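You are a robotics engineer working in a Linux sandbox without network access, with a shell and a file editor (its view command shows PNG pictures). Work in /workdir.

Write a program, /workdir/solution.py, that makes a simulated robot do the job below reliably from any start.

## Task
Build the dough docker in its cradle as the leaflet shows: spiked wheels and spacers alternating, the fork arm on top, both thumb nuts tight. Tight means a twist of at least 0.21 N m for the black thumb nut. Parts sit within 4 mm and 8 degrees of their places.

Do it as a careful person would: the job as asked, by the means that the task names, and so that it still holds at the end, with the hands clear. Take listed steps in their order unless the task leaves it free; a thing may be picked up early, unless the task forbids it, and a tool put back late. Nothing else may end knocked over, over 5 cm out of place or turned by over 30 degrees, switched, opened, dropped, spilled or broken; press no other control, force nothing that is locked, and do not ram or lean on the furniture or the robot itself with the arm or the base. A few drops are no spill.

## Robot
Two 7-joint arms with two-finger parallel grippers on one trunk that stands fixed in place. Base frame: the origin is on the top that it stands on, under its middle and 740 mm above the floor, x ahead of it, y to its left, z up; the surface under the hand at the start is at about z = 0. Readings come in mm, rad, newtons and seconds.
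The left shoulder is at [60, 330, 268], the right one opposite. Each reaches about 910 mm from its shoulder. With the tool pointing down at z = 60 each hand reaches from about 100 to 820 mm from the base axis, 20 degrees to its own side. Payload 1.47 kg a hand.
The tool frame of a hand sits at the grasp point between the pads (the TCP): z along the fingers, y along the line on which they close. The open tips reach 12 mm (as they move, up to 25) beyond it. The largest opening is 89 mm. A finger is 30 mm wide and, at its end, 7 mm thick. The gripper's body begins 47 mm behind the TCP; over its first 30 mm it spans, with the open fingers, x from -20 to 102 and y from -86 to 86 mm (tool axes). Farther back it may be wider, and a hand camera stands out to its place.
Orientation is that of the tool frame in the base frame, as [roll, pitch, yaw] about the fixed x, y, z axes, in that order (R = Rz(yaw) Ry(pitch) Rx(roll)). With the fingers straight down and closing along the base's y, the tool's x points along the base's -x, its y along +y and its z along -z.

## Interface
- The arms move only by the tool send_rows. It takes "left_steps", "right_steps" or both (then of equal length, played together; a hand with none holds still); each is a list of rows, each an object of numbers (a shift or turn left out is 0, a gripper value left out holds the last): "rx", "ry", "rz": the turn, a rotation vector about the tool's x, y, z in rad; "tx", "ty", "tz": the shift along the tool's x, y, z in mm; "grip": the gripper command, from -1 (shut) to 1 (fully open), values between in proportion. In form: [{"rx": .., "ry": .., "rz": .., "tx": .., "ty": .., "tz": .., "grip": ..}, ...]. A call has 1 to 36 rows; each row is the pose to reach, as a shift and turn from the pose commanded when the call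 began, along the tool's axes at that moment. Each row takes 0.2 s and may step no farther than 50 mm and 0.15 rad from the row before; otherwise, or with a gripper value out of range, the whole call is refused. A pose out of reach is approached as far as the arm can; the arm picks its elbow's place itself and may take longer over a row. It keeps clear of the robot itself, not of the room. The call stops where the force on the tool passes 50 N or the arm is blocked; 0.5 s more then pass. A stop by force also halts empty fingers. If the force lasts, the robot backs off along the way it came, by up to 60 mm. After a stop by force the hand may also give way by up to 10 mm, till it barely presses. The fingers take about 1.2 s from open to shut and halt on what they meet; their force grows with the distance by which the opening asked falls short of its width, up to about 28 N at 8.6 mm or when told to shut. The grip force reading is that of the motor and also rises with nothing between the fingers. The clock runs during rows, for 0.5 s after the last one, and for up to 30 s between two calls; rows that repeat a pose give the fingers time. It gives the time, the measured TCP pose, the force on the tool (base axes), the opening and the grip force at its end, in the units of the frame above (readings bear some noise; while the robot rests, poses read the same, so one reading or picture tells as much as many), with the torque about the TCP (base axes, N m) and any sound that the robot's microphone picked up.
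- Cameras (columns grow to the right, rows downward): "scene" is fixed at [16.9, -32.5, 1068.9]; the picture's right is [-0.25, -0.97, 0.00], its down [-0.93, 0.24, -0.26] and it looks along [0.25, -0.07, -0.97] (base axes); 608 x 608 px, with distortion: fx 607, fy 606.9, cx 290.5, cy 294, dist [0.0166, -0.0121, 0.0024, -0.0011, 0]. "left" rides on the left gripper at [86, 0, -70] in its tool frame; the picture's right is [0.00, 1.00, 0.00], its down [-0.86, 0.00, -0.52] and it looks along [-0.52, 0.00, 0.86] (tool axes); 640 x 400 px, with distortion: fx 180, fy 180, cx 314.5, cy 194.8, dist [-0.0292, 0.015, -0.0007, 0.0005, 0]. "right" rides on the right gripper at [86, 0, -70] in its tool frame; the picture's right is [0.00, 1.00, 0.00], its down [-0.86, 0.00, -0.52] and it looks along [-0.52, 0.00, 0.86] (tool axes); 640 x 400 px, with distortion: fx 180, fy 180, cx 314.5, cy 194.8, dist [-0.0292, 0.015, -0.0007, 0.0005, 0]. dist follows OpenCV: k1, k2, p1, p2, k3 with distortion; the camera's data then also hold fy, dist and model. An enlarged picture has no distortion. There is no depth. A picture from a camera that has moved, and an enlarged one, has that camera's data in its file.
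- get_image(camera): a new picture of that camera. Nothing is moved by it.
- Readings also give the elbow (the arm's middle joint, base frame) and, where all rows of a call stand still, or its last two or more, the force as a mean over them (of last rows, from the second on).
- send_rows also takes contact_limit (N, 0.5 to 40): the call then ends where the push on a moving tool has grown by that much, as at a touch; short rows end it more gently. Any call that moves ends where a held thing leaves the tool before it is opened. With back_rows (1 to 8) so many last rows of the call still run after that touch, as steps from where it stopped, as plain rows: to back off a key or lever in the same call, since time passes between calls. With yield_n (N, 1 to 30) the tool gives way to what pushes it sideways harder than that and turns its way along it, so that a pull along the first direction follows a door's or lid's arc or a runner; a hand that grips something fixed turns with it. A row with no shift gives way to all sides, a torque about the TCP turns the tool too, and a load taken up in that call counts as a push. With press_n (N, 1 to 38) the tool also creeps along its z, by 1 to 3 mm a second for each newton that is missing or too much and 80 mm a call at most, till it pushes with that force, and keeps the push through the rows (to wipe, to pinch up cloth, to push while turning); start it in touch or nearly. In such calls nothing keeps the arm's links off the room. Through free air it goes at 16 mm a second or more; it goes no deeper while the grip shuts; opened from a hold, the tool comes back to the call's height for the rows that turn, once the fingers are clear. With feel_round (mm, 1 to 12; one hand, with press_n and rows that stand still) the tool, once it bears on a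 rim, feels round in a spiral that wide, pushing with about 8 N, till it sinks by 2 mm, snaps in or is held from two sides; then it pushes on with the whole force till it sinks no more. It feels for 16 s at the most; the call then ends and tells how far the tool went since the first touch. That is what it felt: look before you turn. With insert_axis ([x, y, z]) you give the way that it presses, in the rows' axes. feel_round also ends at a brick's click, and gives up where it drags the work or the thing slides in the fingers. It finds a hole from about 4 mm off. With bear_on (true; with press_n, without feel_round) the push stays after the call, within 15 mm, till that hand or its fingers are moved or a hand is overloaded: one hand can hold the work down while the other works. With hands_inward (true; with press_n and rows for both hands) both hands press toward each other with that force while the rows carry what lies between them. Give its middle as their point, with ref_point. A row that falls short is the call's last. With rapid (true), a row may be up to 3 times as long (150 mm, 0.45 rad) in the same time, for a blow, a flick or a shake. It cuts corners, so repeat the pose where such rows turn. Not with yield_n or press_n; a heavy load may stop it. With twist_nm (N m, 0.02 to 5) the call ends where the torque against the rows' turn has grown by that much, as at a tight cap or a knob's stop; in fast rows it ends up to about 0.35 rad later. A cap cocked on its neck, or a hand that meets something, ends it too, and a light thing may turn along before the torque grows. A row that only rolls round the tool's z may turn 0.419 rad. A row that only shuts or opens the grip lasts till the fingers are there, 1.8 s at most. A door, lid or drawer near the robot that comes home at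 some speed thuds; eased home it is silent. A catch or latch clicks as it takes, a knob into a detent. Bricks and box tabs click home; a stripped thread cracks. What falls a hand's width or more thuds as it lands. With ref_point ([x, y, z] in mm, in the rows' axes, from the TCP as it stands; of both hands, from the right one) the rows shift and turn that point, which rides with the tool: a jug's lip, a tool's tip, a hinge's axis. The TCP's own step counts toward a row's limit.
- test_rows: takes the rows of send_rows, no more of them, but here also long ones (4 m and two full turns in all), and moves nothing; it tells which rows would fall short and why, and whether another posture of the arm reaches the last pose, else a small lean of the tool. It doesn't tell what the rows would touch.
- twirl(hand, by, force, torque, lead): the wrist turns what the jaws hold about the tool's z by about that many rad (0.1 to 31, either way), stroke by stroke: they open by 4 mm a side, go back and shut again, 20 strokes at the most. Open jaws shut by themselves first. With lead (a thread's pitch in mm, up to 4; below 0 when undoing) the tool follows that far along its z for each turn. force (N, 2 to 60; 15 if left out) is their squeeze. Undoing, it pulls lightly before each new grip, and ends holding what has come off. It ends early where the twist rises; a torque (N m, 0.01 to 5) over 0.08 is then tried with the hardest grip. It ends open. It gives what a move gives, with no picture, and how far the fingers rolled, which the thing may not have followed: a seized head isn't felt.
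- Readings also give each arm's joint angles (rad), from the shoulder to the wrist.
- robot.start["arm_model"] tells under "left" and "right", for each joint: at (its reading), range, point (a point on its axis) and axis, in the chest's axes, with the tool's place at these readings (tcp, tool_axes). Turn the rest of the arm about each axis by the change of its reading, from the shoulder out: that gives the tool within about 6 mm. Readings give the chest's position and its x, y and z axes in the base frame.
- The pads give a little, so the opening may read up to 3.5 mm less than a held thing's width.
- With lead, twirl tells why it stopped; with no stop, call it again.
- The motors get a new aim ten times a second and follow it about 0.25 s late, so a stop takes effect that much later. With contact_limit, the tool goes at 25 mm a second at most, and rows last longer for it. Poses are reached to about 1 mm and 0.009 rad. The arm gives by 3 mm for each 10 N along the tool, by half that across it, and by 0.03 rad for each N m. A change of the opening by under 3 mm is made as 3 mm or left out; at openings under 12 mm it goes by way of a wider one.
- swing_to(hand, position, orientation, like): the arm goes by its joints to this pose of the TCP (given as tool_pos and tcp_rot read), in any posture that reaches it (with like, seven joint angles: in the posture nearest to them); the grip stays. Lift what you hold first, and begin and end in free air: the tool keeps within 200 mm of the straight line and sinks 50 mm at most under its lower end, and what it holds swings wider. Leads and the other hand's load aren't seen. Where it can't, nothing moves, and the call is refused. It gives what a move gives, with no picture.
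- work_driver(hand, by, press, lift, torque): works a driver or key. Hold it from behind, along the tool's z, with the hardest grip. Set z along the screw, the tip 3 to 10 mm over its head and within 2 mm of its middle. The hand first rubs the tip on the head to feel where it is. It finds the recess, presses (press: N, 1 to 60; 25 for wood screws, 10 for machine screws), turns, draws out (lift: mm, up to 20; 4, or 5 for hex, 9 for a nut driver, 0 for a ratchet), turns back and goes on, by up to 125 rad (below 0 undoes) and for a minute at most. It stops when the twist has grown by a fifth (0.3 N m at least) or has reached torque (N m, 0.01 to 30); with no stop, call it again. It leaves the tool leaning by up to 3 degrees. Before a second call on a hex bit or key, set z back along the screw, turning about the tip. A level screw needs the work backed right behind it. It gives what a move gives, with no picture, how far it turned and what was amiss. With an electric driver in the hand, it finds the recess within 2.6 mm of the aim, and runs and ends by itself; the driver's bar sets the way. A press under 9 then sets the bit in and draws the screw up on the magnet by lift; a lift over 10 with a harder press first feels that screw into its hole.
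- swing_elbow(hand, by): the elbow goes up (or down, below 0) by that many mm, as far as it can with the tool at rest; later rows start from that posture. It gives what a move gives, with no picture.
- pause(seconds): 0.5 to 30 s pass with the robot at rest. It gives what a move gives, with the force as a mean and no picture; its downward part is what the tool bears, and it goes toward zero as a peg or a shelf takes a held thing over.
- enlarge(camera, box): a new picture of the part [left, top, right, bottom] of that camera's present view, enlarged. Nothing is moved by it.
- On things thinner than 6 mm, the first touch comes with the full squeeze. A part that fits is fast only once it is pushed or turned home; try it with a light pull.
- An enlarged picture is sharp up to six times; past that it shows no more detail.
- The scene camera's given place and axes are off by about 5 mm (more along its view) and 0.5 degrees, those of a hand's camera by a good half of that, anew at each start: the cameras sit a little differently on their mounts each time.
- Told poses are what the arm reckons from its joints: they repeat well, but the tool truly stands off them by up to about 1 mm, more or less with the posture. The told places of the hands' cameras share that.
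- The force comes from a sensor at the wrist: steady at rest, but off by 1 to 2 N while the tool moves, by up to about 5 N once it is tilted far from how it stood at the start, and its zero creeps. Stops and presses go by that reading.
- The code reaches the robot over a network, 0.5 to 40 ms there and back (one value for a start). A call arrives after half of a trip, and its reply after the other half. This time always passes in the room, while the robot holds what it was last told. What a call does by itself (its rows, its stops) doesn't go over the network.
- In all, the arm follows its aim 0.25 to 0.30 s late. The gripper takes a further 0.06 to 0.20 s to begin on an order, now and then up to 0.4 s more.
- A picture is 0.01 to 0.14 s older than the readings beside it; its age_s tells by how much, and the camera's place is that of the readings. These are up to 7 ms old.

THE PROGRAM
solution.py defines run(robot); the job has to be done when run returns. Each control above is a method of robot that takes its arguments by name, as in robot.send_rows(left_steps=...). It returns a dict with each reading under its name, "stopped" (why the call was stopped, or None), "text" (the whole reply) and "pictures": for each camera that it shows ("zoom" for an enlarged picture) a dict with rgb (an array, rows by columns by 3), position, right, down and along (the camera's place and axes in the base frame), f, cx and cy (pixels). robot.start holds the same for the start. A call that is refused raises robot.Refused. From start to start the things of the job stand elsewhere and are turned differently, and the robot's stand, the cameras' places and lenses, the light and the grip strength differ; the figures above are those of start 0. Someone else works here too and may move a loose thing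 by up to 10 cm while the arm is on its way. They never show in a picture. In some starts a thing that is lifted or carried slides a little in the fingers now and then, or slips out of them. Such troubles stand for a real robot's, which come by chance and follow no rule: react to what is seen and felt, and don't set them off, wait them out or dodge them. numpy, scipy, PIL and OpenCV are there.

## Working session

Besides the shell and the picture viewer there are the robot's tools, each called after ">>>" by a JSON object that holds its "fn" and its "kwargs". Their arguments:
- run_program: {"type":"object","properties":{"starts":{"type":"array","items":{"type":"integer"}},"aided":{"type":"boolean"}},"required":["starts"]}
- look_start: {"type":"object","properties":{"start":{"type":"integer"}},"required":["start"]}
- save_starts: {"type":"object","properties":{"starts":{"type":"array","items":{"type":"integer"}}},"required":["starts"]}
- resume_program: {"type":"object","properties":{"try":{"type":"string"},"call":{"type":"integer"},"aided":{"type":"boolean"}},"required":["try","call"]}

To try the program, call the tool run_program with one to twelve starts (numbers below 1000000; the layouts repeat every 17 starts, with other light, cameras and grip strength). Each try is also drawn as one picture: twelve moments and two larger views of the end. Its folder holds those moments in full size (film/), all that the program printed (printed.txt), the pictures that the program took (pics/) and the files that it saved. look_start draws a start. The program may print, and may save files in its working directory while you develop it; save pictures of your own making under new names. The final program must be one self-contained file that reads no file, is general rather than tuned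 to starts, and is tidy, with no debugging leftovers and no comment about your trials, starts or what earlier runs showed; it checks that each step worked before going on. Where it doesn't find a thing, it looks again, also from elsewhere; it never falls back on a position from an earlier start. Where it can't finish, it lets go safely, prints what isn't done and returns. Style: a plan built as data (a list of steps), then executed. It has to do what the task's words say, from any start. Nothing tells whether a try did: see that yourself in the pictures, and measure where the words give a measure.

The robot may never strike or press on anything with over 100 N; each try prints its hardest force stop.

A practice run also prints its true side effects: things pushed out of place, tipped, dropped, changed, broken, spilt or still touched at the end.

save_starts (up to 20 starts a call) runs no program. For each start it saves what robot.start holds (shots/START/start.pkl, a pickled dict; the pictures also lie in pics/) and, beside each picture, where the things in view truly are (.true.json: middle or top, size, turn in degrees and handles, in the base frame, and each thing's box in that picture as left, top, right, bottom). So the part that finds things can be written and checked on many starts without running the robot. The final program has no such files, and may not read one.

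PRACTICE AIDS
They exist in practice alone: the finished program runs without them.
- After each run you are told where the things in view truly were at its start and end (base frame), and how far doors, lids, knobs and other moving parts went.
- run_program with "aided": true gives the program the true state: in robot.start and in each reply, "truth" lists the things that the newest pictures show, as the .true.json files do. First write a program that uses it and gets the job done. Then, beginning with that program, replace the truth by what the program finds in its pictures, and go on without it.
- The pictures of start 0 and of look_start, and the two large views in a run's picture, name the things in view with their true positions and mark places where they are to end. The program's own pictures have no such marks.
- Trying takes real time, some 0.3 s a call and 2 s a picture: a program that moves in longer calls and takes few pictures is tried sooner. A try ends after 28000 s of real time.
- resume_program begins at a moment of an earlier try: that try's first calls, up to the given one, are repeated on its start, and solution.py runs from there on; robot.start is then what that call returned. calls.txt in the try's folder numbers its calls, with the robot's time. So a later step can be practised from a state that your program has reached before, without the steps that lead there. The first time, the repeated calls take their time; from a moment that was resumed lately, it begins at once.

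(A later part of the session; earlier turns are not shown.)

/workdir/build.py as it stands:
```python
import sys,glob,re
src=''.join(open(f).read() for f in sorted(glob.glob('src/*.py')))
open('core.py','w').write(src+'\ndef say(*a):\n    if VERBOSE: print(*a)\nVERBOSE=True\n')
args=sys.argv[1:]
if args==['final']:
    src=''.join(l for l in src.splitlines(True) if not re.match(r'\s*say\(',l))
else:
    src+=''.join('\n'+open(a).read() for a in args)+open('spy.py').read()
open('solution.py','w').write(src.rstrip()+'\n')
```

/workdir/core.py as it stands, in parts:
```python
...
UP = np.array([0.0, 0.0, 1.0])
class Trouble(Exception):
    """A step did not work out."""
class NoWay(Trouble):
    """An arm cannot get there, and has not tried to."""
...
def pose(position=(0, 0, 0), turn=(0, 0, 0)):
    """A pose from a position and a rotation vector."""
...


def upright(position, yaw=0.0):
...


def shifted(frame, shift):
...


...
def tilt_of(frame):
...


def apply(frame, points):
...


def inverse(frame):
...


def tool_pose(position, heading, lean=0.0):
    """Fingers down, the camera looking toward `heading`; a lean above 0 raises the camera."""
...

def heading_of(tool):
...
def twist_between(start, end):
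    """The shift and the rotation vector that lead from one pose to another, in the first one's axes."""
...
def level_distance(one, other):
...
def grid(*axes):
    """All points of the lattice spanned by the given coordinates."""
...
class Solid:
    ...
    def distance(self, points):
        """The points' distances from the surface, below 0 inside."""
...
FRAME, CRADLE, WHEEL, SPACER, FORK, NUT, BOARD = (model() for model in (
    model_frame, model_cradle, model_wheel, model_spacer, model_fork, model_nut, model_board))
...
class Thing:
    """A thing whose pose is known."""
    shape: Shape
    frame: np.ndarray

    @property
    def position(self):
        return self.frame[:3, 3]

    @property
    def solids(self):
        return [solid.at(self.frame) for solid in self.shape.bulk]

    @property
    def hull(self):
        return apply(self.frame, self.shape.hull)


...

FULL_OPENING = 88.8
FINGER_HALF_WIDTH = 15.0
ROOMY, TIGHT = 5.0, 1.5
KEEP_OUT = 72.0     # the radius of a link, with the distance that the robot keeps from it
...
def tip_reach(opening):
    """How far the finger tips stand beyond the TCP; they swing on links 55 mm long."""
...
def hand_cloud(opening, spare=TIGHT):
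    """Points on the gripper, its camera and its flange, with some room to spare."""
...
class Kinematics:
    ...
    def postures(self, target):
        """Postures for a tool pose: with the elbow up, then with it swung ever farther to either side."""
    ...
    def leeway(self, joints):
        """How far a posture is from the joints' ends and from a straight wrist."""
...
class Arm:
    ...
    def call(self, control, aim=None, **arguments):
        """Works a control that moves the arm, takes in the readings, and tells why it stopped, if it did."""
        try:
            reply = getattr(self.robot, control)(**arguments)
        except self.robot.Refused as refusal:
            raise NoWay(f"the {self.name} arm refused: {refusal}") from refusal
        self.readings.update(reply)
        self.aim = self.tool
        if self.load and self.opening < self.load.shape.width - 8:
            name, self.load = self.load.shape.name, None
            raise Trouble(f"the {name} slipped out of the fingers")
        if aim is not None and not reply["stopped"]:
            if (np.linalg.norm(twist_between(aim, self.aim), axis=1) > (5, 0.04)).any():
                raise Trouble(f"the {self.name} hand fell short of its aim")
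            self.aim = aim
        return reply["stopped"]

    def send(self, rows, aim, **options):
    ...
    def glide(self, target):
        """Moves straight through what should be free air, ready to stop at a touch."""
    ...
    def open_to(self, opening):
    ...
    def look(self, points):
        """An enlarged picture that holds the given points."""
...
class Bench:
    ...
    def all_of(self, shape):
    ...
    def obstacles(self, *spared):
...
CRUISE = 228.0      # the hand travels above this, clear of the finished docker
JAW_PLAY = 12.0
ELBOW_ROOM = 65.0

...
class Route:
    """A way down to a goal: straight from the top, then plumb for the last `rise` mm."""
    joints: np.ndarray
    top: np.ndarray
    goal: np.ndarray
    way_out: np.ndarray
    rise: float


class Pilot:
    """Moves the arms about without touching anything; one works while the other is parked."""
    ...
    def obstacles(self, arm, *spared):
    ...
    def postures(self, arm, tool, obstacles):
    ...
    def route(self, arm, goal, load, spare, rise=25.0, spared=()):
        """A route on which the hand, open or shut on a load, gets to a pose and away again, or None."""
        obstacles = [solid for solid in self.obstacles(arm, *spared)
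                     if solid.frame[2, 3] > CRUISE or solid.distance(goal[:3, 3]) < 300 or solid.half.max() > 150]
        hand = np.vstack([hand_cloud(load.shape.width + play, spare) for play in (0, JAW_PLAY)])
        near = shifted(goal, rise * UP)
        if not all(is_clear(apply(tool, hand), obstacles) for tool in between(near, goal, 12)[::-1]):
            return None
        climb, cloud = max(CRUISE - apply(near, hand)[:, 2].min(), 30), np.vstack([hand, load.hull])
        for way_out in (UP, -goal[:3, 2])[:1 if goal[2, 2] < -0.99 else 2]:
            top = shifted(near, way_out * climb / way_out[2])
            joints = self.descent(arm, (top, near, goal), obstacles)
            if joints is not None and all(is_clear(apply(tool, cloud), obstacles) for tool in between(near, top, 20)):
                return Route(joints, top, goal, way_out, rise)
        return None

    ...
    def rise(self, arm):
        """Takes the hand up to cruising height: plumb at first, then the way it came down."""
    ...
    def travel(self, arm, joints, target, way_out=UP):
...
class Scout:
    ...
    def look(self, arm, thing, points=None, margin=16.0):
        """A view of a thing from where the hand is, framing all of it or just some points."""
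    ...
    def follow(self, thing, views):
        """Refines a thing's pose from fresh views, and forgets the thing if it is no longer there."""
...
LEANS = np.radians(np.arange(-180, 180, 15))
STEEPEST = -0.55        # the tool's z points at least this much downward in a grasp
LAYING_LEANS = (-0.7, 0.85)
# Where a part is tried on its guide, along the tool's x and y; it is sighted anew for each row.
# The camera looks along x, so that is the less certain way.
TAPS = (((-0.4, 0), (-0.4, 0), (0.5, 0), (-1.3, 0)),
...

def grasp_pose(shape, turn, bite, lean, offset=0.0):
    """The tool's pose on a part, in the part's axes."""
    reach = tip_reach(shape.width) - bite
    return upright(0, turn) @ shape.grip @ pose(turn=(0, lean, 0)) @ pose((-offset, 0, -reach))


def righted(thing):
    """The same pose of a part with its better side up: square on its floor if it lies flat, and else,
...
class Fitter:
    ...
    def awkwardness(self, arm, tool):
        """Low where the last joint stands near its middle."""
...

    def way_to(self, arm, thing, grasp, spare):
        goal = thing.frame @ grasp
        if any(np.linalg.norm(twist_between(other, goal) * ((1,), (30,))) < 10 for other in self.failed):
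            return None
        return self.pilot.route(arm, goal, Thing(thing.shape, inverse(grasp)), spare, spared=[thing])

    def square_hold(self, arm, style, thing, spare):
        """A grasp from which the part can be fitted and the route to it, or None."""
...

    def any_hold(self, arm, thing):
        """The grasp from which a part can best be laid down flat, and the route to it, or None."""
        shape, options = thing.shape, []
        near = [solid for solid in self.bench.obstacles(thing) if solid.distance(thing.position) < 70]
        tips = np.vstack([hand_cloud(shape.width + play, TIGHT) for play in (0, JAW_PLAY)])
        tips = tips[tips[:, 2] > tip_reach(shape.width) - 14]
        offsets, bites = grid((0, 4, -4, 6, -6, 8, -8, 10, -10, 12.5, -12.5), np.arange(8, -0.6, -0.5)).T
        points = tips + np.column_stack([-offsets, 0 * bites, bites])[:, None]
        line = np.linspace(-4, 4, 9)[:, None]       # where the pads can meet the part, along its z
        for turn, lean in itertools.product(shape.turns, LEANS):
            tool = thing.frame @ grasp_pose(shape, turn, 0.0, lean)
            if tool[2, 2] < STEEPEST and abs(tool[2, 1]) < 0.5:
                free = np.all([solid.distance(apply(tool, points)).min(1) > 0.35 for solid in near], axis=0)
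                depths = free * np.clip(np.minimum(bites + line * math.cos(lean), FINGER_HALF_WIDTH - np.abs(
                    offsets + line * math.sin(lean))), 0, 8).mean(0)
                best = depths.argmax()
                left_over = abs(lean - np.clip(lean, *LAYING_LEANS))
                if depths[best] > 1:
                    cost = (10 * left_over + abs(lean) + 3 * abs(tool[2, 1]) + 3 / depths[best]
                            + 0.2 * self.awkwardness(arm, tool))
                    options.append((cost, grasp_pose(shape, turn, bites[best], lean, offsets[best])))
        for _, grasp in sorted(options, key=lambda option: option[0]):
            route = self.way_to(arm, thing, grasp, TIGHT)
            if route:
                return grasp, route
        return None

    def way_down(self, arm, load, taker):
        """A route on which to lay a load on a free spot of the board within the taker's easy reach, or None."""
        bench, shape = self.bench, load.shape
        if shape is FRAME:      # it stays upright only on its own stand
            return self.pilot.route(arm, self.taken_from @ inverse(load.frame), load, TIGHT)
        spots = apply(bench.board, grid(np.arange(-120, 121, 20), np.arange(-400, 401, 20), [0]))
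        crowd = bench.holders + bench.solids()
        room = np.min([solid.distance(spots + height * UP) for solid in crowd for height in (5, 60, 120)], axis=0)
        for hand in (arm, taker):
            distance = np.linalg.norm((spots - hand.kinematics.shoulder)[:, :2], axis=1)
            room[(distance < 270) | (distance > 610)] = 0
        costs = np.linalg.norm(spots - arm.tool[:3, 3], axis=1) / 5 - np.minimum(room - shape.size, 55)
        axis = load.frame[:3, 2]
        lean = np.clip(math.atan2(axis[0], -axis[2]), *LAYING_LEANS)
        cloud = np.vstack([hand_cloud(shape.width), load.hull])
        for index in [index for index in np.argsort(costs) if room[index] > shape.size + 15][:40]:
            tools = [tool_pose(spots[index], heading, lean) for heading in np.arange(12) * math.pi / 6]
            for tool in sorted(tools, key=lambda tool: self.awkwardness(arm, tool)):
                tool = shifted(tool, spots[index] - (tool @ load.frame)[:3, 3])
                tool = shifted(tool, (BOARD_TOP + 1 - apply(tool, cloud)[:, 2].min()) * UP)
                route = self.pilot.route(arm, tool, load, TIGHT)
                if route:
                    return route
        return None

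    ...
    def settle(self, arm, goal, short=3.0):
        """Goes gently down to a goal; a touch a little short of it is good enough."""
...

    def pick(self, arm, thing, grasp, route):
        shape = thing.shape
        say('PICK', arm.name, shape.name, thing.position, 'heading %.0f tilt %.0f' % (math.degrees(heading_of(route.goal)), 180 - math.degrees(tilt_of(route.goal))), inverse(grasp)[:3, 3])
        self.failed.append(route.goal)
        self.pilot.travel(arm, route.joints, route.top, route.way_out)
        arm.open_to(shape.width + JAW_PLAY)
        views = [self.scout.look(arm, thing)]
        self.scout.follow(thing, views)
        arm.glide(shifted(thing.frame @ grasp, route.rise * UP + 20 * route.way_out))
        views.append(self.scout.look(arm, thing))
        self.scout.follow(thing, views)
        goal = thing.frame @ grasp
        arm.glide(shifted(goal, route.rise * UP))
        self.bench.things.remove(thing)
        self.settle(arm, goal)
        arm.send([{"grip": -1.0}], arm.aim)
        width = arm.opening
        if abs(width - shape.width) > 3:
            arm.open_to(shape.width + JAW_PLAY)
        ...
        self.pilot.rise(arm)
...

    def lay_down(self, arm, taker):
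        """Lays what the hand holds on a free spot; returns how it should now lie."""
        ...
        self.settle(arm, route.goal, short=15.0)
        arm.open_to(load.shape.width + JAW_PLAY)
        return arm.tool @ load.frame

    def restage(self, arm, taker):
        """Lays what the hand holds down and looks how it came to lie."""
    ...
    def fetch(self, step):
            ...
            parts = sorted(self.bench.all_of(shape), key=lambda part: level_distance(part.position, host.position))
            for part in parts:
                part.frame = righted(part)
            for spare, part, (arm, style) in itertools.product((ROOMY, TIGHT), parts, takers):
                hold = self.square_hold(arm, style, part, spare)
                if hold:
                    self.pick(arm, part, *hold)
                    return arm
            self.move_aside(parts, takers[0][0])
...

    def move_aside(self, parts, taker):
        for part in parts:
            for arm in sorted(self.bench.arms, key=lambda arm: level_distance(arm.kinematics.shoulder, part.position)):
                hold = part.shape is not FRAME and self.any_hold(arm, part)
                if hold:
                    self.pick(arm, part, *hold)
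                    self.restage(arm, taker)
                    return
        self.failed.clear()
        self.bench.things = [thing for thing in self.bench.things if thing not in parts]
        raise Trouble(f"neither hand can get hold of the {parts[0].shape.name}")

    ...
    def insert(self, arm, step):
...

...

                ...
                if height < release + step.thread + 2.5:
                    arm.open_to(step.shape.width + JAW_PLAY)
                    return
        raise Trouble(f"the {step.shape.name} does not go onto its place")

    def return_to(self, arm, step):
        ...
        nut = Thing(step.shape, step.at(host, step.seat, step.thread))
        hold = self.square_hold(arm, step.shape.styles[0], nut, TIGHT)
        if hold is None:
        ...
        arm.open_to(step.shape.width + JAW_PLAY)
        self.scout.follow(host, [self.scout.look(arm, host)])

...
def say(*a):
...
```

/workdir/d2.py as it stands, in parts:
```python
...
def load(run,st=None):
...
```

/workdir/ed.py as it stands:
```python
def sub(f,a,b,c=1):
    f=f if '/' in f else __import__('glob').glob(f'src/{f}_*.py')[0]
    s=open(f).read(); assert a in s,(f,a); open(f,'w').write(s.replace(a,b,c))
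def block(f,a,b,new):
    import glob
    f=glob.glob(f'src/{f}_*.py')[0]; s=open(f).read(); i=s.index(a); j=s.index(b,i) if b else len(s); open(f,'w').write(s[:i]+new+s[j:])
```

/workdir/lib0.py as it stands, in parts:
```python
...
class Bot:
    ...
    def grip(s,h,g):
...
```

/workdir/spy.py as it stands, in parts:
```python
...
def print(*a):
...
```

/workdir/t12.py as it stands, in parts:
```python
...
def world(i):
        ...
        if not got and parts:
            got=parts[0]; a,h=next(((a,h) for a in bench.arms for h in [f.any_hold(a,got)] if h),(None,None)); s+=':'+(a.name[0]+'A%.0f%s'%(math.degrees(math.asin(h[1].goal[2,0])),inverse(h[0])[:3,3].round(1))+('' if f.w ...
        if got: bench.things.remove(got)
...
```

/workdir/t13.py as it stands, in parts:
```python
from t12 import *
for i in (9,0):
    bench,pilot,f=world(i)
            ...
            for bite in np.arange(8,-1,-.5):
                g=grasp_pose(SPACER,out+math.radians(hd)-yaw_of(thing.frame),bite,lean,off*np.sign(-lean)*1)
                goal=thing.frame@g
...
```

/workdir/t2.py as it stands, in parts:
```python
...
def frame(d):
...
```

```bash
cd /workdir && sed -i 's/out+math.radians(hd)-yaw_of/out+math.pi+math.radians(hd)-yaw_of/; s/for i in (9,0)/for i in (9,)/' t13.py && OMP_NUM_THREADS=1 python3 t13.py | sed 's/np.float64//g'
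```

```text
[[  -0.75   -0.66    0.    156.  ]
 [   0.66   -0.75    0.   -285.  ]
 [   0.      0.      1.     18.5 ]
 [   0.      0.      0.      1.  ]]
-20 0 4 bite -0.5 depth 0.8 [((-2.1), [72.0, 72.0, 134.0])] route False ((-0.04), 66)
-20 0 6 bite 0.5 depth 1.3 [((1.1), [84.0, 84.0, 52.0]), ((-4.3), [72.0, 72.0, 134.0])] route False ((-0.05), 64)
-20 0 8 bite 1.0 depth 1.6 [((-0.9), [84.0, 84.0, 52.0]), ((-6.4), [72.0, 72.0, 134.0])] route False ((-0.06), 63)
-20 0 10 bite 2.0 depth 2.3 [((-3.1), [84.0, 84.0, 52.0]), ((-8.6), [72.0, 72.0, 134.0])] route False ((-0.07), 61)
-22 0 4 bite -0.5 depth 0.8 [((1.8), [72.0, 72.0, 134.0])] route False ((-0.01), 73)
-22 0 6 bite 0.0 depth 1.0 [((1.5), [84.0, 84.0, 52.0]), ((-0.2), [72.0, 72.0, 134.0])] route False ((-0.02), 71)
-22 0 8 bite 1.0 depth 1.6 [((-0.7), [84.0, 84.0, 52.0]), ((-2.4), [72.0, 72.0, 134.0])] route False ((-0.03), 70)
-22 0 10 bite 1.5 depth 1.9 [((-2.7), [84.0, 84.0, 52.0]), ((-4.5), [72.0, 72.0, 134.0])] route False ((-0.03), 68)
-25 0 4 bite -0.5 depth 0.8 [] route False ((0.04), 84)
-25 0 6 bite -0.5 depth 0.8 [((2.2), [84.0, 84.0, 52.0])] route False ((0.03), 83)
-25 0 8 bite 0.5 depth 1.3 [((-0.0), [84.0, 84.0, 52.0])] route False ((0.02), 81)
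-25 0 10 bite 1.5 depth 1.9 [((-2.2), [84.0, 84.0, 52.0]), ((1.5), [72.0, 72.0, 134.0])] route False ((0.01), 79)
-30 0 4 bite -0.5 depth 0.7 [] route False ((0.11), 101)
-30 0 6 bite -0.5 depth 0.7 [] route False ((0.11), 100)
-30 0 8 bite -0.5 depth 0.7 [((1.4), [84.0, 84.0, 52.0])] route True ((0.1), 99)
-30 0 10 bite 1.0 depth 1.5 [((-1.0), [84.0, 84.0, 52.0])] route False ((0.09), 98)
20 180 4 bite -0.5 depth 0.8 [((-40.9), [72.0, 72.0, 134.0])] route False ((-0.05), 66)
20 180 6 bite 0.5 depth 1.3 [((1.1), [84.0, 84.0, 52.0]), ((-43.1), [72.0, 72.0, 134.0])] route False ((-0.05), 64)
20 180 8 bite 1.0 depth 1.6 [((-0.9), [84.0, 84.0, 52.0]), ((-45.1), [72.0, 72.0, 134.0])] route False ((-0.06), 62)
20 180 10 bite 2.0 depth 2.3 [((-3.1), [84.0, 84.0, 52.0]), ((-47.4), [72.0, 72.0, 134.0])] route False ((-0.07), 61)
22 180 4 bite -0.5 depth 0.8 [((-36.8), [72.0, 72.0, 134.0])] route False ((-0.01), 73)
22 180 6 bite 0.0 depth 1.0 [((1.5), [84.0, 84.0, 52.0]), ((-38.8), [72.0, 72.0, 134.0])] route False ((-0.02), 71)
22 180 8 bite 1.0 depth 1.6 [((-0.7), [84.0, 84.0, 52.0]), ((-41.0), [72.0, 72.0, 134.0])] route False ((-0.03), 69)
22 180 10 bite 1.5 depth 1.9 [((-2.7), [84.0, 84.0, 52.0]), ((-43.1), [72.0, 72.0, 134.0])] route False ((-0.03), 68)
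25 180 4 bite -0.5 depth 0.8 [((-30.5), [72.0, 72.0, 134.0])] route False ((0.04), 84)
25 180 6 bite -0.5 depth 0.8 [((2.2), [84.0, 84.0, 52.0]), ((-32.3), [72.0, 72.0, 134.0])] route False ((0.03), 83)
25 180 8 bite 0.5 depth 1.3 [((-0.0), [84.0, 84.0, 52.0]), ((-34.5), [72.0, 72.0, 134.0])] route False ((0.02), 81)
25 180 10 bite 1.5 depth 1.9 [((-2.2), [84.0, 84.0, 52.0]), ((-36.8), [72.0, 72.0, 134.0])] route False ((0.01), 79)
30 180 4 bite -0.5 depth 0.7 [((-19.6), [72.0, 72.0, 134.0])] route False ((0.11), 101)
30 180 6 bite -0.5 depth 0.7 [((-21.3), [72.0, 72.0, 134.0])] route False ((0.11), 100)
30 180 8 bite -0.5 depth 0.7 [((1.4), [84.0, 84.0, 52.0]), ((-23.1), [72.0, 72.0, 134.0])] route False ((0.1), 99)
30 180 10 bite 1.0 depth 1.5 [((-1.0), [84.0, 84.0, 52.0]), ((-25.5), [72.0, 72.0, 134.0])] route False ((0.09), 98)
25 165 4 bite -0.5 depth 0.8 [((-0.3), [84.0, 84.0, 52.0]), ((-33.9), [72.0, 72.0, 134.0])] route False ((0.04), 84)
25 165 6 bite -0.5 depth 0.8 [((-2.1), [84.0, 84.0, 52.0]), ((-35.7), [72.0, 72.0, 134.0])] route False ((0.03), 83)
25 165 8 bite 0.5 depth 1.3 [((-4.3), [84.0, 84.0, 52.0]), ((-38.0), [72.0, 72.0, 134.0])] route False ((0.02), 81)
25 165 10 bite 1.5 depth 1.9 [((-6.5), [84.0, 84.0, 52.0]), ((-40.2), [72.0, 72.0, 134.0])] route False ((0.01), 79)
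25 195 4 bite -0.5 depth 0.8 [((-0.3), [84.0, 84.0, 52.0]), ((-33.9), [72.0, 72.0, 134.0])] route False ((0.03), 84)
25 195 6 bite -0.5 depth 0.8 [((-2.1), [84.0, 84.0, 52.0]), ((-35.7), [72.0, 72.0, 134.0])] route False ((0.03), 83)
25 195 8 bite 0.5 depth 1.3 [((-4.3), [84.0, 84.0, 52.0]), ((-38.0), [72.0, 72.0, 134.0])] route False ((0.02), 81)
25 195 10 bite 1.5 depth 1.9 [((-6.5), [84.0, 84.0, 52.0]), ((-40.2), [72.0, 72.0, 134.0])] route False ((0.01), 79)
```

```bash
cd /workdir && cat tr.sh; W=230 ./tr.sh 22 17 "#426 " 6 32; echo ------; W=230 ./tr.sh 22 26 "#355 " 6 22
```

```text
#!/bin/bash
# tr.sh RUN START PATTERN before after [max]
grep -n -m${6:-1} -B${4:-12} -A${5:-3} -- "$3" runs/$(printf %03d $1)_start$2/trace.txt | cut -d- -f2- | sed -e "s/{'contact_limit': \([0-9]\).0}/c\1/" -e 's/stopped in row.*changed by as much.*/TOUCH/' -e 's/send_ //' -e 's/ M \[[^]]*\]//' -e 's/^[0-9]*://' | cut -c1-${W:-190}
follow frame 0.78 [ 346.18 -193.56   22.91] by [-0.06 -0.04  0.07] [ 0.02 -0.   -0.01]
held 0.73 [-0.61 -0.16 17.97] by [-0.54 -0.55  0.51] [-0.11 -0.18 -0.19]
#423 792s r c7 [278.4, -244.6, 209.2] F [0.2, 0.5, -0.4] w 54.7 27.1
#424 800s r c4 [278.8, -245.0, 137.8] F [0.2, 0.4, -0.1] w 54.7 27.5
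height 4.94 of 4.6 0.0 (0, 0) at [0.25 0.33]
#425 801s r  [278.8, -245.0, 137.7] F [0.2, 0.3, 0.0] w 66.9 0.1
244.9, 162.6] F [0.2, 0.5, -0.4] w 66.9 0.1
#427 804s r  [278.3, -245.1, 248.1] F [0.3, 0.3, -0.5] w 66.9 0.0
#428 enlarge right 
CHECK spiked wheel 5 on the axle 0.69 [ 0.53  0.07 -0.52] [-0.08 -0.01 -0.37]
PICK right spacer [ 137.83 -401.97   12.43] heading 160 tilt 26 [12.5   0.   23.38]
#429 813s swing r  [144.0, -506.6, 263.6] F [0.3, 0.4, -0.6] w 66.9 0.0
#430 815s r  [144.0, -506.6, 263.6] F [0.5, 0.4, -0.6] w 36.9 0.0
#431 enlarge right 
follow spacer 0.87 [ 137.9  -401.89   12.6 ] by [0.07 0.08 0.17] [ 0.43  0.42 -0.  ]
#432 824s r c7 [128.7, -417.7, 79.3] F [0.3, 0.2, -0.3] w 36.9 0.1
#433 enlarge right 
follow spacer 0.8 [ 138.1  -402.17   13.36] by [ 0.2  -0.28  0.76] [0.34 0.27 0.  ]
#434 825s r c7 [128.8, -417.8, 79.5] F [0.3, 0.1, -0.3] w 36.9 0.0 right hand out of reach, approached as far as the arm can: row 1 (row 1: the arm would meet the robot's body; short by 10.0 mm and 0.0 rad)
>> Trouble with the spacer 5 on the axle: the right hand fell short of its aim.
#435 827s r c7 [128.8, -417.9, 104.7] F [0.2, 0.6, -0.9] w 36.9 0.0
#436 829s r  [142.2, -495.3, 263.6] F [0.0, 0.5, -0.7] w 36.9 0.0
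PICK right spacer [ 138.1  -402.17   13.36] heading 171 tilt 28 [12.5  -0.   17.88]
REFUSED swing_to it found no way there; nothing moved
>> Trouble with the spacer 5 on the axle: the right arm refused: it found no way there; nothing moved.
PICK right spacer [ 138.1  -402.17   13.36] heading -20 tilt 36 [-12.5   -0.    23.38]
REFUSED swing_to it found no way there; nothing moved
>> Trouble with the spacer 5 on the axle: the right arm refused: it found no way there; nothing moved.
PICK right spacer [ 138.1  -402.17   13.36] heading 160 tilt 36 [12.5  -0.   23.38]
REFUSED swing_to it found no way there; nothing moved
>> Trouble with the spacer 5 on the axle: the right arm refused: it found no way there; nothing moved.
PICK right spacer [ 138.1  -402.17   13.36] heading -9 tilt 42 [-12.5   -0.    17.38]
#437 853s swing r  [138.9, -407.1, 261.5] F [0.3, 0.4, -0.6] w 36.9 0.2
#438 enlarge right 
follow spacer 0.95 [ 137.91 -401.69   13.16] by [-0.19  0.48 -0.2 ] [-0.18 -0.26 -0.  ]
#439 860s r c7 [138.6, -406.3, 100.8] F [0.1, 0.8, -0.6] w 36.9 0.0 right hand out of reach, approached as far as the arm can: row 18 (row 18: the arm would meet the robot's body; short by 12.0 mm and 0.0 rad)
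>> Trouble with the spacer 5 on the axle: the right hand fell short of its aim.
#440 861s r c7 [138.3, -406.0, 112.1] F [0.4, 0.3, -0.8] w 36.9 0.0 right hand out of reach, approached as far as the arm can: row 2 (row 2: the arm would meet the robot's body; short by 5.0 mm and 0.0 rad)
>> Trouble with the spacer 5 on the axle: the right hand fell short of its aim.
------
#351 665s r  [222.6, -10.1, 137.4] F [-1.0, -0.7, -0.2] w 66.8 0.0
#352 666s r c7 [222.7, -10.5, 162.2] F [-0.8, -0.2, 0.0] w 66.8 0.0
#353 668s r  [222.0, -10.4, 247.4] F [-0.8, -0.8, -0.2] w 66.8 0.1
#354 enlarge right 
CHECK spiked wheel 4 on the axle 0.66 [ 0.59 -0.19 -0.44] [-0.07  0.    0.17]
PICK right spacer [ 156.41 -285.13   18.5 ] heading -150 tilt 30 [12.5   0.   22.88]
285.5, 257.4] F [-0.7, -0.8, -0.9] w 66.8 0.0
#356 686s r  [157.0, -285.1, 257.7] F [-0.5, -0.8, -0.5] w 36.8 0.1
#357 enlarge right 
follow spacer 0.96 [ 156.55 -285.27   18.57] by [ 0.14 -0.14  0.07] [-0.    0.11 -0.  ]
#358 694s r c7 [157.4, -284.6, 89.9] F [-0.8, -0.2, -0.2] w 36.8 0.0
#359 enlarge right 
follow spacer 0.94 [ 156.34 -285.29   18.09] by [-0.21 -0.02 -0.48] [-0.25  0.37  0.  ]
#360 695s r c7 [157.0, -284.8, 68.7] F [-0.5, -0.4, 0.1] w 36.8 0.0
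#361 698s r c5 [157.2, -284.8, 44.0] F [-0.8, -0.3, 0.0] w 36.8 0.1
#362 699s r  [157.1, -284.9, 43.9] F [-0.8, -0.4, 0.0] w 24.5 27.7
#363 701s r c7 [157.6, -285.2, 44.2] F [-0.7, -0.9, 0.2] w 24.5 28.2 the right forearm leant on something, up to 39 N stops so far: 1 stopped in row 1 (right hand): the arm was blocked (forearm on something outside); the commanded
>> Trouble with the spacer 4 on the axle: the right hand met something on its way.
#364 702s r c7 [157.3, -285.3, 46.7] F [-0.6, -0.6, -0.4] w 24.5 27.6 right hand out of reach, approached as far as the arm can: row 1 (row 1: the arm would meet the robot's body; short by 5.0 mm and 0.0 rad) stops so far: 1
>> Trouble with the spacer 4 on the axle: the right hand fell short of its aim.
#365 702s r c7 [157.4, -285.4, 46.6] F [-0.6, -0.6, -0.3] w 24.5 27.5 right hand out of reach, approached as far as the arm can: row 1 (row 1: the arm would meet the robot's body; short by 8.0 mm and 0.0 rad) stops so far: 1
>> Trouble with the spacer 4 on the axle: the right hand fell short of its aim.
#366 703s r c7 [157.4, -285.4, 46.6] F [-0.6, -0.7, -0.4] w 24.5 28.4 right hand out of reach, approached as far as the arm can: row 1 (row 1: the arm would meet the robot's body; short by 8.0 mm and 0.0 rad) stops so far: 1
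>> Trouble with the spacer 4 on the axle: the right hand fell short of its aim.
#367 704s r c7 [157.4, -285.4, 46.6] F [-0.6, -0.6, -0.4] w 24.5 28.1 right hand out of reach, approached as far as the arm can: row 1 (row 1: the arm would meet the robot's body; short by 8.0 mm and 0.0 rad) stops so far: 1
>> Trouble with the spacer 4 on the axle: the right hand fell short of its aim.
#368 705s r c7 [157.4, -285.4, 46.6] F [-0.7, -0.6, -0.5] w 24.5 28.2 right hand out of reach, approached as far as the arm can: row 1 (row 1: the arm would meet the robot's body; short by 8.0 mm and 0.0 rad) stops so far: 1
>> Trouble with the spacer 4 on the axle: the right hand fell short of its aim.
#369 706s r c7 [157.4, -285.4, 46.6] F [-0.7, -0.7, -0.4] w 24.5 28.1 right hand out of reach, approached as far as the arm can: row 1 (row 1: the arm would meet the robot's body; short by 8.0 mm and 0.0 rad) stops so far: 1
```

```bash
cd /workdir && python3 - <<'E'
from ed import *
sub('f','ROOMY, TIGHT = 5.0, 1.5','ROOMY, TIGHT, SNUG = 5.0, 1.5, 0.4      # room to spare round the fingers')
sub('i','def any_hold(self, arm, thing):','def any_hold(self, arm, thing, spare):')
sub('i','hand_cloud(shape.width + play, TIGHT) for play in (0, JAW_PLAY)])\n        tips','hand_cloud(shape.width + play, spare) for play in (0, JAW_PLAY)])\n        tips')
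sub('i','grid((0, 4, -4, 6, -6, 8, -8, 10, -10, 12.5, -12.5), np.arange(8, -0.6, -0.5)).T','grid(sorted(np.arange(-12, 12.1, 1.5), key=abs), np.arange(8, -0.6, -0.5)).T')
sub('i','''            route = self.way_to(arm, thing, grasp, TIGHT)
            if route:
                return grasp, route
        return None

    def way_down''','''            route = self.way_to(arm, thing, grasp, spare)
            if route:
                return grasp, route
        return None

    def way_down''')
sub('i','''        for part in parts:
            for arm in sorted(self.bench.arms, key=lambda arm: level_distance(arm.kinematics.shoulder, part.position)):
                hold = part.shape is not FRAME and self.any_hold(arm, part)''','''        for spare, part in itertools.product((TIGHT, SNUG), parts):
            for arm in sorted(self.bench.arms, key=lambda arm: level_distance(arm.kinematics.shoulder, part.position)):
                hold = part.shape is not FRAME and self.any_hold(arm, part, spare)''')
E
sed -i 's/for a in bench.arms for h in \[f.any_hold(a,got)\] if h/for sp in (TIGHT,SNUG) for a in bench.arms for h in [f.any_hold(a,got,sp)] if h/' t12.py
python3 build.py; cat > t13.py <<'E'
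from t12 import *
for i in (9,0):
    bench,pilot,f=world(i)
    arm=bench.arms[0]; k=arm.kinematics; sh=k.shoulder
    thing=min(bench.all_of(SPACER),key=lambda t:level_distance(t.position,sh))
    bench.things=[t for t in bench.things if t is thing or t.shape is not SPACER]
    thing.frame=righted(thing)
    for a in bench.arms:
      for sp in (TIGHT,SNUG):
        t0=time.time(); h=f.any_hold(a,thing,sp)
        print(i,a.name,sp,'%.0fs'%(time.time()-t0), h and (inverse(h[0])[:3,3], 'heading %.0f'%math.degrees(heading_of(h[1].goal)), h[1].goal[:3,2], h[1].joints, h[1].way_out))
E
OMP_NUM_THREADS=1 python3 t13.py
```

```text
9 right 1.5 8s (array([-12.  ,   0.  ,  24.38]), 'heading 19', array([-0.67, -0.23, -0.71]), array([ 1.41, -0.9 , -0.84,  2.51, -0.16,  2.01, -2.46]), array([0., 0., 1.]))
9 right 0.4 8s (array([-12.  ,  -0.  ,  23.38]), 'heading 19', array([-0.67, -0.23, -0.71]), array([ 1.41, -0.9 , -0.83,  2.51, -0.16,  2.01, -2.46]), array([0., 0., 1.]))
9 left 1.5 7s None
9 left 0.4 7s None
0 right 1.5 3s None
0 right 0.4 3s None
0 left 1.5 3s None
0 left 0.4 3s None
```

```bash
cd /workdir && grep -n "EXAMINE spacer" runs/022_start17/trace.txt; cat > t13.py <<'E'
from t12 import *
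bench,pilot,f=world(0)
arm=bench.arms[0]; k=arm.kinematics; sh=k.shoulder
thing=min(bench.all_of(SPACER),key=lambda t:level_distance(t.position,sh))
bench.things=[t for t in bench.things if t is thing or t.shape is not SPACER]
thing.frame=righted(thing); shape=SPACER; spare=SNUG
print(bench.board[:3,3], thing.frame)
near=[s for s in bench.obstacles(thing) if s.distance(thing.position)<70]
tips=np.vstack([hand_cloud(25+p,spare) for p in (0,JAW_PLAY)]); hand=tips
tips=tips[tips[:,2]>tip_reach(25)-14]
offsets,bites=grid(sorted(np.arange(-12,12.1,1.5),key=abs),np.arange(8,-6,-.5)).T
points=tips+np.column_stack([-offsets,0*bites,bites])[:,None]
line=np.linspace(-4,4,9)[:,None]
obst=pilot.obstacles(arm,thing)
res=[]
for turn,lean in itertools.product(np.radians(np.arange(0,360,15)),np.radians(np.arange(-180,180,7.5))):
    tool=thing.frame@grasp_pose(shape,turn,0,lean)
    if tool[2,2]<-0.5:
        free=np.all([s.distance(apply(tool,points)).min(1)>0.35 for s in near],axis=0)
        depths=free*np.clip(np.minimum(bites+line*math.cos(lean),15-np.abs(offsets+line*math.sin(lean))),0,8).mean(0)
        b=depths.argmax()
        if depths[b]>0.5:
            g=grasp_pose(shape,turn,bites[b],lean,offsets[b]); goal=thing.frame@g
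            cl=[(round(float(s.distance(apply(goal,hand)).min()),1),s.half.round().tolist()) for s in obst if s.distance(apply(goal,hand)).min()<0.3]
            js=[round(float(k.leeway(j)),2) for j in k.postures(goal)]
            print('turn %.0f lean %.1f'%(math.degrees(turn),math.degrees(lean)),'off',offsets[b],'bite',bites[b],'depth %.1f'%depths[b],'z',goal[:3,2],'yz %.2f'%goal[2,1],'hd %.0f'%math.degrees(heading_of(goal)),cl,max(js) if js else None, bool(not cl and f.way_to(arm,thing,g,spare)))
E
OMP_NUM_THREADS=1 python3 t13.py | awk '$0 !~ /\[\(-[0-9][0-9]/' | cut -c1-200
```

```text
100:EXAMINE spacer 0.93 [ 299.85 -370.07   19.02] yaw 0.0 tilt 0.6
105:EXAMINE spacer 0.91 [ 287.2  -548.93   19.31] yaw -0.0 tilt 1.1
110:EXAMINE spacer 0.91 [ 271.83 -408.28   19.47] yaw -0.0 tilt 0.6
115:EXAMINE spacer 0.95 [ 212.98 -510.07   19.84] yaw -0.0 tilt 0.2
120:EXAMINE spacer 0.9 [ 115.26 -524.28    5.69] yaw -0.0 tilt 0.8
125:EXAMINE spacer 0.88 [ 137.83 -401.97   13.22] yaw 0.1 tilt 51.4
311:EXAMINE spacer 0.85 [ 249.57 -105.78   19.7 ] yaw 74.9 tilt 0.9
641:EXAMINE spacer 0.91 [ 184.17 -569.96   18.78] yaw 14.7 tilt 0.4
[ 305. -172.   14.] [[   0.62    0.     -0.79  138.  ]
 [   0.      1.      0.   -402.  ]
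 [   0.79    0.      0.62   12.  ]
 [   0.      0.      0.      1.  ]]
turn 330 lean 0.0 off 12.0 bite -1.0 depth 0.7 z [ 0.79  0.   -0.62] yz 0.39 hd -20 [(-9.0, [900.0, 1300.0, 43.0]), (-51.7, [84.0, 84.0, 52.0]), (-56.6, [72.0, 72.0, 134.0])] -0.14 False
```

```bash
cd /workdir && OMP_NUM_THREADS=1 python3 t13.py | cut -c1-220 | head -60
```

```text
[ 305. -172.   14.] [[   0.62    0.     -0.79  138.  ]
 [   0.      1.      0.   -402.  ]
 [   0.79    0.      0.62   12.  ]
 [   0.      0.      0.      1.  ]]
turn 0 lean -7.5 off 12.0 bite 6.5 depth 3.0 z [ 0.86  0.   -0.51] yz 0.00 hd -0 [(-27.2, [900.0, 1300.0, 43.0]), (-52.5, [84.0, 84.0, 52.0]), (-60.8, [72.0, 72.0, 134.0])] -0.0 False
turn 150 lean -15.0 off -10.5 bite -1.0 depth 0.6 z [ 0.62  0.13 -0.77] yz -0.39 hd 160 [(-39.8, [84.0, 84.0, 52.0]), (-52.4, [72.0, 72.0, 134.0])] -0.21 False
turn 150 lean -7.5 off -12.0 bite -0.5 depth 0.8 z [ 0.71  0.07 -0.7 ] yz -0.39 hd 160 [(-48.4, [84.0, 84.0, 52.0]), (-55.3, [72.0, 72.0, 134.0])] -0.16 False
turn 150 lean 0.0 off -12.0 bite -1.0 depth 0.7 z [ 0.79  0.   -0.62] yz -0.39 hd 160 [(-51.3, [84.0, 84.0, 52.0]), (-56.6, [72.0, 72.0, 134.0])] -0.14 False
turn 165 lean -22.5 off -10.5 bite 0.0 depth 0.9 z [ 0.5   0.1  -0.86] yz -0.20 hd 171 [(-33.2, [84.0, 84.0, 52.0]), (-54.3, [72.0, 72.0, 134.0])] None False
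turn 165 lean -15.0 off -10.5 bite 1.0 depth 1.5 z [ 0.61  0.07 -0.79] yz -0.20 hd 171 [(-42.3, [84.0, 84.0, 52.0]), (-55.3, [72.0, 72.0, 134.0])] -0.37 False
turn 165 lean -7.5 off -9.0 bite 3.0 depth 2.9 z [ 0.7   0.03 -0.71] yz -0.20 hd 171 [(-46.2, [84.0, 84.0, 52.0]), (-56.5, [72.0, 72.0, 134.0])] -0.21 False
turn 165 lean 0.0 off -10.5 bite 3.5 depth 2.9 z [ 0.79  0.   -0.62] yz -0.20 hd 171 [(-52.0, [84.0, 84.0, 52.0]), (-56.9, [72.0, 72.0, 134.0])] -0.15 False
turn 165 lean 7.5 off -10.5 bite 3.5 depth 3.0 z [ 0.86 -0.03 -0.51] yz -0.20 hd 171 [(-52.4, [84.0, 84.0, 52.0]), (-59.0, [72.0, 72.0, 134.0])] -0.0 False
turn 180 lean 7.5 off -12.0 bite 6.5 depth 3.0 z [ 0.86 -0.   -0.51] yz -0.00 hd 180 [(-52.5, [84.0, 84.0, 52.0]), (-60.8, [72.0, 72.0, 134.0])] -0.0 False
turn 330 lean 0.0 off 12.0 bite -1.0 depth 0.7 z [ 0.79  0.   -0.62] yz 0.39 hd -20 [(-9.0, [900.0, 1300.0, 43.0]), (-51.7, [84.0, 84.0, 52.0]), (-56.6, [72.0, 72.0, 134.0])] -0.14 False
turn 330 lean 7.5 off 12.0 bite -0.5 depth 0.8 z [ 0.71  0.07 -0.7 ] yz 0.39 hd -20 [(-51.1, [84.0, 84.0, 52.0]), (-55.3, [72.0, 72.0, 134.0])] -0.16 False
turn 330 lean 15.0 off 10.5 bite -1.0 depth 0.6 z [ 0.62  0.13 -0.77] yz 0.39 hd -20 [(-51.2, [84.0, 84.0, 52.0]), (-52.4, [72.0, 72.0, 134.0])] -0.21 False
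turn 345 lean -7.5 off 10.5 bite 3.5 depth 3.0 z [ 0.86 -0.03 -0.51] yz 0.20 hd -9 [(-30.1, [900.0, 1300.0, 43.0]), (-52.4, [84.0, 84.0, 52.0]), (-59.0, [72.0, 72.0, 134.0])] -0.0 False
turn 345 lean 0.0 off 10.5 bite 3.5 depth 2.9 z [ 0.79  0.   -0.62] yz 0.20 hd -9 [(-14.7, [900.0, 1300.0, 43.0]), (-52.0, [84.0, 84.0, 52.0]), (-56.9, [72.0, 72.0, 134.0])] -0.15 False
turn 345 lean 7.5 off 9.0 bite 3.0 depth 2.9 z [ 0.7   0.03 -0.71] yz 0.20 hd -9 [(-46.2, [84.0, 84.0, 52.0]), (-56.5, [72.0, 72.0, 134.0])] -0.21 False
turn 345 lean 15.0 off 10.5 bite 1.0 depth 1.5 z [ 0.61  0.07 -0.79] yz 0.20 hd -9 [(-46.7, [84.0, 84.0, 52.0]), (-55.3, [72.0, 72.0, 134.0])] -0.37 False
turn 345 lean 22.5 off 10.5 bite 0.0 depth 0.9 z [ 0.5   0.1  -0.86] yz 0.20 hd -9 [(-44.3, [84.0, 84.0, 52.0]), (-54.3, [72.0, 72.0, 134.0])] None False
```

```bash
cd /workdir && cp -r src src_v4 && python3 - <<'E'
from ed import *
sub('c','''    """A thing whose pose is known."""
    shape: Shape
    frame: np.ndarray
''','''    """A thing whose pose is known."""
    shape: Shape
    frame: np.ndarray
    width: float = 0.0      # between the jaws, if it is not held the usual way

    def __post_init__(self):
        self.width = self.width or self.shape.width
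''')
sub('f','''        if self.load and self.opening < self.load.shape.width - 8:
            name, self.load = self.load.shape.name, None
            raise Trouble(f"the {name} slipped out of the fingers")
''','''        if self.load and self.opening < max(self.load.width - 8, EMPTY):
            load, self.load = self.load, None
            if self.opening > EMPTY:
                self.load = Thing(load.shape, load.frame, self.opening)
            raise Trouble(f"the {load.shape.name} slipped {'in' if self.load else 'out of'} the fingers")
''')
sub('f','FULL_OPENING = 88.8\n','FULL_OPENING, EMPTY = 88.8, 2.5\n')
sub('g','JAW_PLAY = 12.0\n','JAW_PLAY = {ROOMY: 12.0, TIGHT: 12.0, SNUG: 5.0}    # how much wider than a part the jaws open\n')
sub('g','''    way_out: np.ndarray
    rise: float
''','''    way_out: np.ndarray
    rise: float
    load: Thing
    opening: float
''')
sub('g','''        hand = np.vstack([hand_cloud(load.shape.width + play, spare) for play in (0, JAW_PLAY)])
''','''        opening = load.width + JAW_PLAY[spare]
        hand = np.vstack([hand_cloud(width, spare) for width in (load.width, opening)])
''')
sub('g','return Route(joints, top, goal, way_out, rise)','return Route(joints, top, goal, way_out, rise, load, opening)')
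block('i','    def way_to(self, arm, thing, grasp, spare):','    def way_down(self, arm, load, taker):','''    def way_to(self, arm, thing, grasps, spare):
        """The route to the first of the grasps, each a tool pose on the thing and a width, that can be taken."""
        for grasp, width in grasps:
            goal = thing.frame @ grasp
            if goal[2, 2] < STEEPEST and all(np.linalg.norm(twist_between(other, goal) * ((1,), (30,))) > 6
                                             for other in self.failed):
                route = self.pilot.route(arm, goal, Thing(thing.shape, inverse(grasp), width), spare, spared=[thing])
                if route:
                    return route
        return None

    def square_grasps(self, arm, thing, style):
        """The grasps from which a part can be fitted, the handiest first."""
        grasps = [(grasp_pose(thing.shape, turn, *style), thing.width) for turn in thing.shape.turns]
        return sorted(grasps, key=lambda grasp: self.awkwardness(arm, thing.frame @ grasp[0]))

    def tips_fit(self, thing, width, spare, tool, shifts):
        """For which shifts of the tool the fingers' ends, open or shut to a width, keep clear of all but a thing."""
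        tips = np.vstack([hand_cloud(width + play, spare) for play in (0, JAW_PLAY[spare])])
        points = apply(tool, tips[tips[:, 2] > tip_reach(width) - 14] + shifts[:, None])
        near = [solid for solid in self.bench.obstacles(thing) if solid.distance(thing.position) < 70]
        return np.all([solid.distance(points).min(1) > 0.35 for solid in near], axis=0)

    def leaning_grasps(self, arm, thing, spare):
        """Grasps across a part's usual width, first those from which it can best be laid down flat."""
        shape, options = thing.shape, []
        offsets, _, bites = PAD_SHIFTS.T
        line = np.linspace(-4, 4, 9)[:, None]       # where the pads can meet the part, along its z
        for turn, lean in itertools.product(shape.turns, LEANS):
            grasp = grasp_pose(shape, turn, 0.0, lean)
            tool = thing.frame @ grasp
            if tool[2, 2] < STEEPEST and abs(tool[2, 1]) < 0.5:
                depths = np.minimum(bites + line * math.cos(lean),
                                    FINGER_HALF_WIDTH - np.abs(offsets - line * math.sin(lean)))
                depths = np.clip(depths, 0, 8).mean(0) * self.tips_fit(thing, shape.width, spare, tool, PAD_SHIFTS)
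                left_over = abs(lean - np.clip(lean, *LAYING_LEANS))
                if depths.max() > 1:
                    cost = (10 * left_over + abs(lean) + 3 * abs(tool[2, 1]) + 3 / depths.max()
                            + 0.2 * self.awkwardness(arm, tool))
                    options.append((cost, grasp @ pose(PAD_SHIFTS[depths.argmax()]), shape.width))
        return [option[1:] for option in sorted(options, key=lambda option: option[0])]

    def rough_grasps(self, arm, thing, spare):
        """Grasps on whatever stands free of a hemmed-in part, first those that take much of it in a narrow grip."""
        options = []
        for heading, lean in itertools.product(np.arange(24) * math.pi / 12, np.radians((-30, -15, 0, 15, 30, 45))):
            tool = tool_pose(thing.position, heading, lean)
            x, y, z = apply(inverse(tool), thing.hull).T
            for bite in range(-9, 4, 2):
                for offset in np.unique(PAD_SHIFTS[:, 0]):
                    taken = y[(np.abs(x - offset) < FINGER_HALF_WIDTH + 1) & (z < bite + 1)]
                    if len(taken) > 0.1 * len(y):
                        width = math.ceil(np.ptp(taken))
                        shift = np.array([[offset, (taken.max() + taken.min()) / 2, bite - tip_reach(width)]])
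                        options.append((width ** 2 / len(taken), tool, shift, width))
        for _, tool, shift, width in sorted(options, key=lambda option: option[0]):
            if self.tips_fit(thing, width, spare, tool, shift)[0]:
                yield inverse(thing.frame) @ tool @ pose(shift[0]), width

''')
sub('i','LAYING_LEANS = (-0.7, 0.85)\n','LAYING_LEANS = (-0.7, 0.85)\nPAD_SHIFTS = grid(sorted(np.arange(-12, 12.1, 1.5), key=abs), [0], np.arange(8, -0.6, -0.5))\n')
sub('i','''def grasp_pose(shape, turn, bite, lean, offset=0.0):
    """The tool's pose on a part, in the part's axes."""
    reach = tip_reach(shape.width) - bite
    return upright(0, turn) @ shape.grip @ pose(turn=(0, lean, 0)) @ pose((-offset, 0, -reach))
''','''def grasp_pose(shape, turn, bite, lean):
    """The tool's pose on a part, in the part's axes."""
    return upright(0, turn) @ shape.grip @ pose(turn=(0, lean, 0)) @ pose((0, 0, bite - tip_reach(shape.width)))
''')
sub('i','hand_cloud(shape.width), load.hull','hand_cloud(round(load.width)), load.hull')
block('i','    def pick(self, arm, thing, grasp, route):','    def lay_down(','''    def pick(self, arm, thing, route):
        shape, grasp, width = thing.shape, inverse(route.load.frame), route.load.width
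        say('PICK', arm.name, shape.name, thing.position, 'heading %.0f tilt %.0f' % (math.degrees(heading_of(route.goal)), 180 - math.degrees(tilt_of(route.goal))), inverse(grasp)[:3, 3], width)
        self.failed.append(route.goal)
        self.pilot.travel(arm, route.joints, route.top, route.way_out)
        arm.open_to(route.opening)
        views = [self.scout.look(arm, thing)]
        self.scout.follow(thing, views)
        arm.glide(shifted(thing.frame @ grasp, route.rise * UP + 20 * route.way_out))
        views.append(self.scout.look(arm, thing))
        self.scout.follow(thing, views)
        goal = thing.frame @ grasp
        arm.glide(shifted(goal, route.rise * UP))
        self.bench.things.remove(thing)
        self.settle(arm, goal)
        arm.send([{"grip": -1.0}], arm.aim)
        shut, usual = arm.opening, width == shape.width
        if not (width - 3 if usual else EMPTY) < shut < width + 3:
            arm.open_to(route.opening)
            raise Trouble(f"the fingers shut to {shut:.0f} mm, which is not the {shape.name}")
        arm.load = Thing(shape, inverse(arm.tool) @ thing.frame, width if usual else shut)
        self.taken_from = thing.frame
        self.pilot.rise(arm)
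        self.failed.pop()

''')
sub('i','arm.open_to(load.shape.width + JAW_PLAY)','arm.open_to(route.opening)')
sub('i','''                hold = self.square_hold(arm, style, part, spare)
                if hold:
                    self.pick(arm, part, *hold)
''','''                route = self.way_to(arm, part, self.square_grasps(arm, part, style), spare)
                if route:
                    self.pick(arm, part, route)
''')
block('i','    def move_aside(','        self.failed.clear()','''    def move_aside(self, parts, taker):
        """Moves one of the parts to a free spot, taking it in whatever way it can be taken."""
        ways = ((self.leaning_grasps, TIGHT), (self.leaning_grasps, SNUG), (self.rough_grasps, SNUG))
        for (grasps, spare), part in itertools.product(ways, parts):
            for arm in sorted(self.bench.arms, key=lambda arm: level_distance(arm.kinematics.shoulder, part.position)):
                route = part.shape is not FRAME and self.way_to(arm, part, grasps(arm, part, spare), spare)
                if route:
                    self.pick(arm, part, route)
                    self.restage(arm, taker)
                    return
''')
sub('i','''                    arm.open_to(step.shape.width + JAW_PLAY)
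                    return
''','''                    arm.open_to(route.opening)
                    return
''')
block('i','        hold = self.square_hold(arm, step.shape.styles[0], nut, TIGHT)','        self.scout.follow(host, [self.scout.look(arm, host)])','''        route = self.way_to(arm, nut, self.square_grasps(arm, nut, step.shape.styles[0]), TIGHT)
        if route is None:
            raise NoWay(f"the {arm.name} hand cannot get back to the nut")
        self.pilot.travel(arm, route.joints, route.top)
        arm.open_to(route.opening)
''')
E
cat ed.py; grep -n "JAW_PLAY\|square_hold\|any_hold" src/*.py; python3 build.py
cat > t13.py <<'E'
from t12 import *
for i in (0,9):
    bench,pilot,f=world(i)
    arm=bench.arms[0]; k=arm.kinematics; sh=k.shoulder
    thing=min(bench.all_of(SPACER),key=lambda t:level_distance(t.position,sh))
    bench.things=[t for t in bench.things if t is thing or t.shape is not SPACER]
    thing.frame=righted(thing)
    for g,sp in ((f.leaning_grasps,TIGHT),(f.leaning_grasps,SNUG),(f.rough_grasps,SNUG)):
        t0=time.time(); h=f.way_to(arm,thing,g(arm,thing,sp),sp)
        print(i,g.__name__,sp,'%.0fs'%(time.time()-t0), h and (h.load.frame[:3,3],h.load.width, 'heading %.0f'%math.degrees(heading_of(h.goal)), h.goal[:3,2], h.joints, h.way_out))
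E
OMP_NUM_THREADS=1 python3 t13.py
```

```text
def sub(f,a,b,c=1):
    f=f if '/' in f else __import__('glob').glob(f'src/{f}_*.py')[0]
    s=open(f).read(); assert a in s,(f,a); open(f,'w').write(s.replace(a,b,c))
def block(f,a,b,new):
    import glob
    f=glob.glob(f'src/{f}_*.py')[0]; s=open(f).read(); i=s.index(a); j=s.index(b,i) if b else len(s); open(f,'w').write(s[:i]+new+s[j:])
src/g_pilot.py:52:JAW_PLAY = {ROOMY: 12.0, TIGHT: 12.0, SNUG: 5.0}    # how much wider than a part the jaws open
src/g_pilot.py:124:        opening = load.width + JAW_PLAY[spare]
src/i_fitter.py:110:        tips = np.vstack([hand_cloud(width + play, spare) for play in (0, JAW_PLAY[spare])])
0 leaning_grasps 1.5 3s None
0 leaning_grasps 0.4 3s None
0 rough_grasps 0.4 13s (array([ 7.5 ,  4.05, 33.92]), 12, 'heading 90', array([ 0.  ,  0.5 , -0.87]), array([-2.46, -0.84,  0.86,  2.36,  0.43,  1.93, -0.34]), array([-0.  , -0.5 ,  0.87]))
9 leaning_grasps 1.5 7s (array([-12.  ,   0.  ,  24.38]), 25.0, 'heading 19', array([-0.67, -0.23, -0.71]), array([ 1.41, -0.9 , -0.84,  2.51, -0.16,  2.01, -2.46]), array([0., 0., 1.]))
9 leaning_grasps 0.4 7s (array([-12.  ,  -0.  ,  23.38]), 25.0, 'heading 19', array([-0.67, -0.23, -0.71]), array([ 1.41, -0.9 , -0.83,  2.51, -0.16,  2.01, -2.46]), array([0., 0., 1.]))
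9 rough_grasps 0.4 15s (array([ 6.  ,  0.  , 25.88]), 25, 'heading -150', array([-0.43, -0.25, -0.87]), array([ 1.36, -1.06, -0.61,  2.59, -0.24,  1.98,  0.59]), array([0., 0., 1.]))
```

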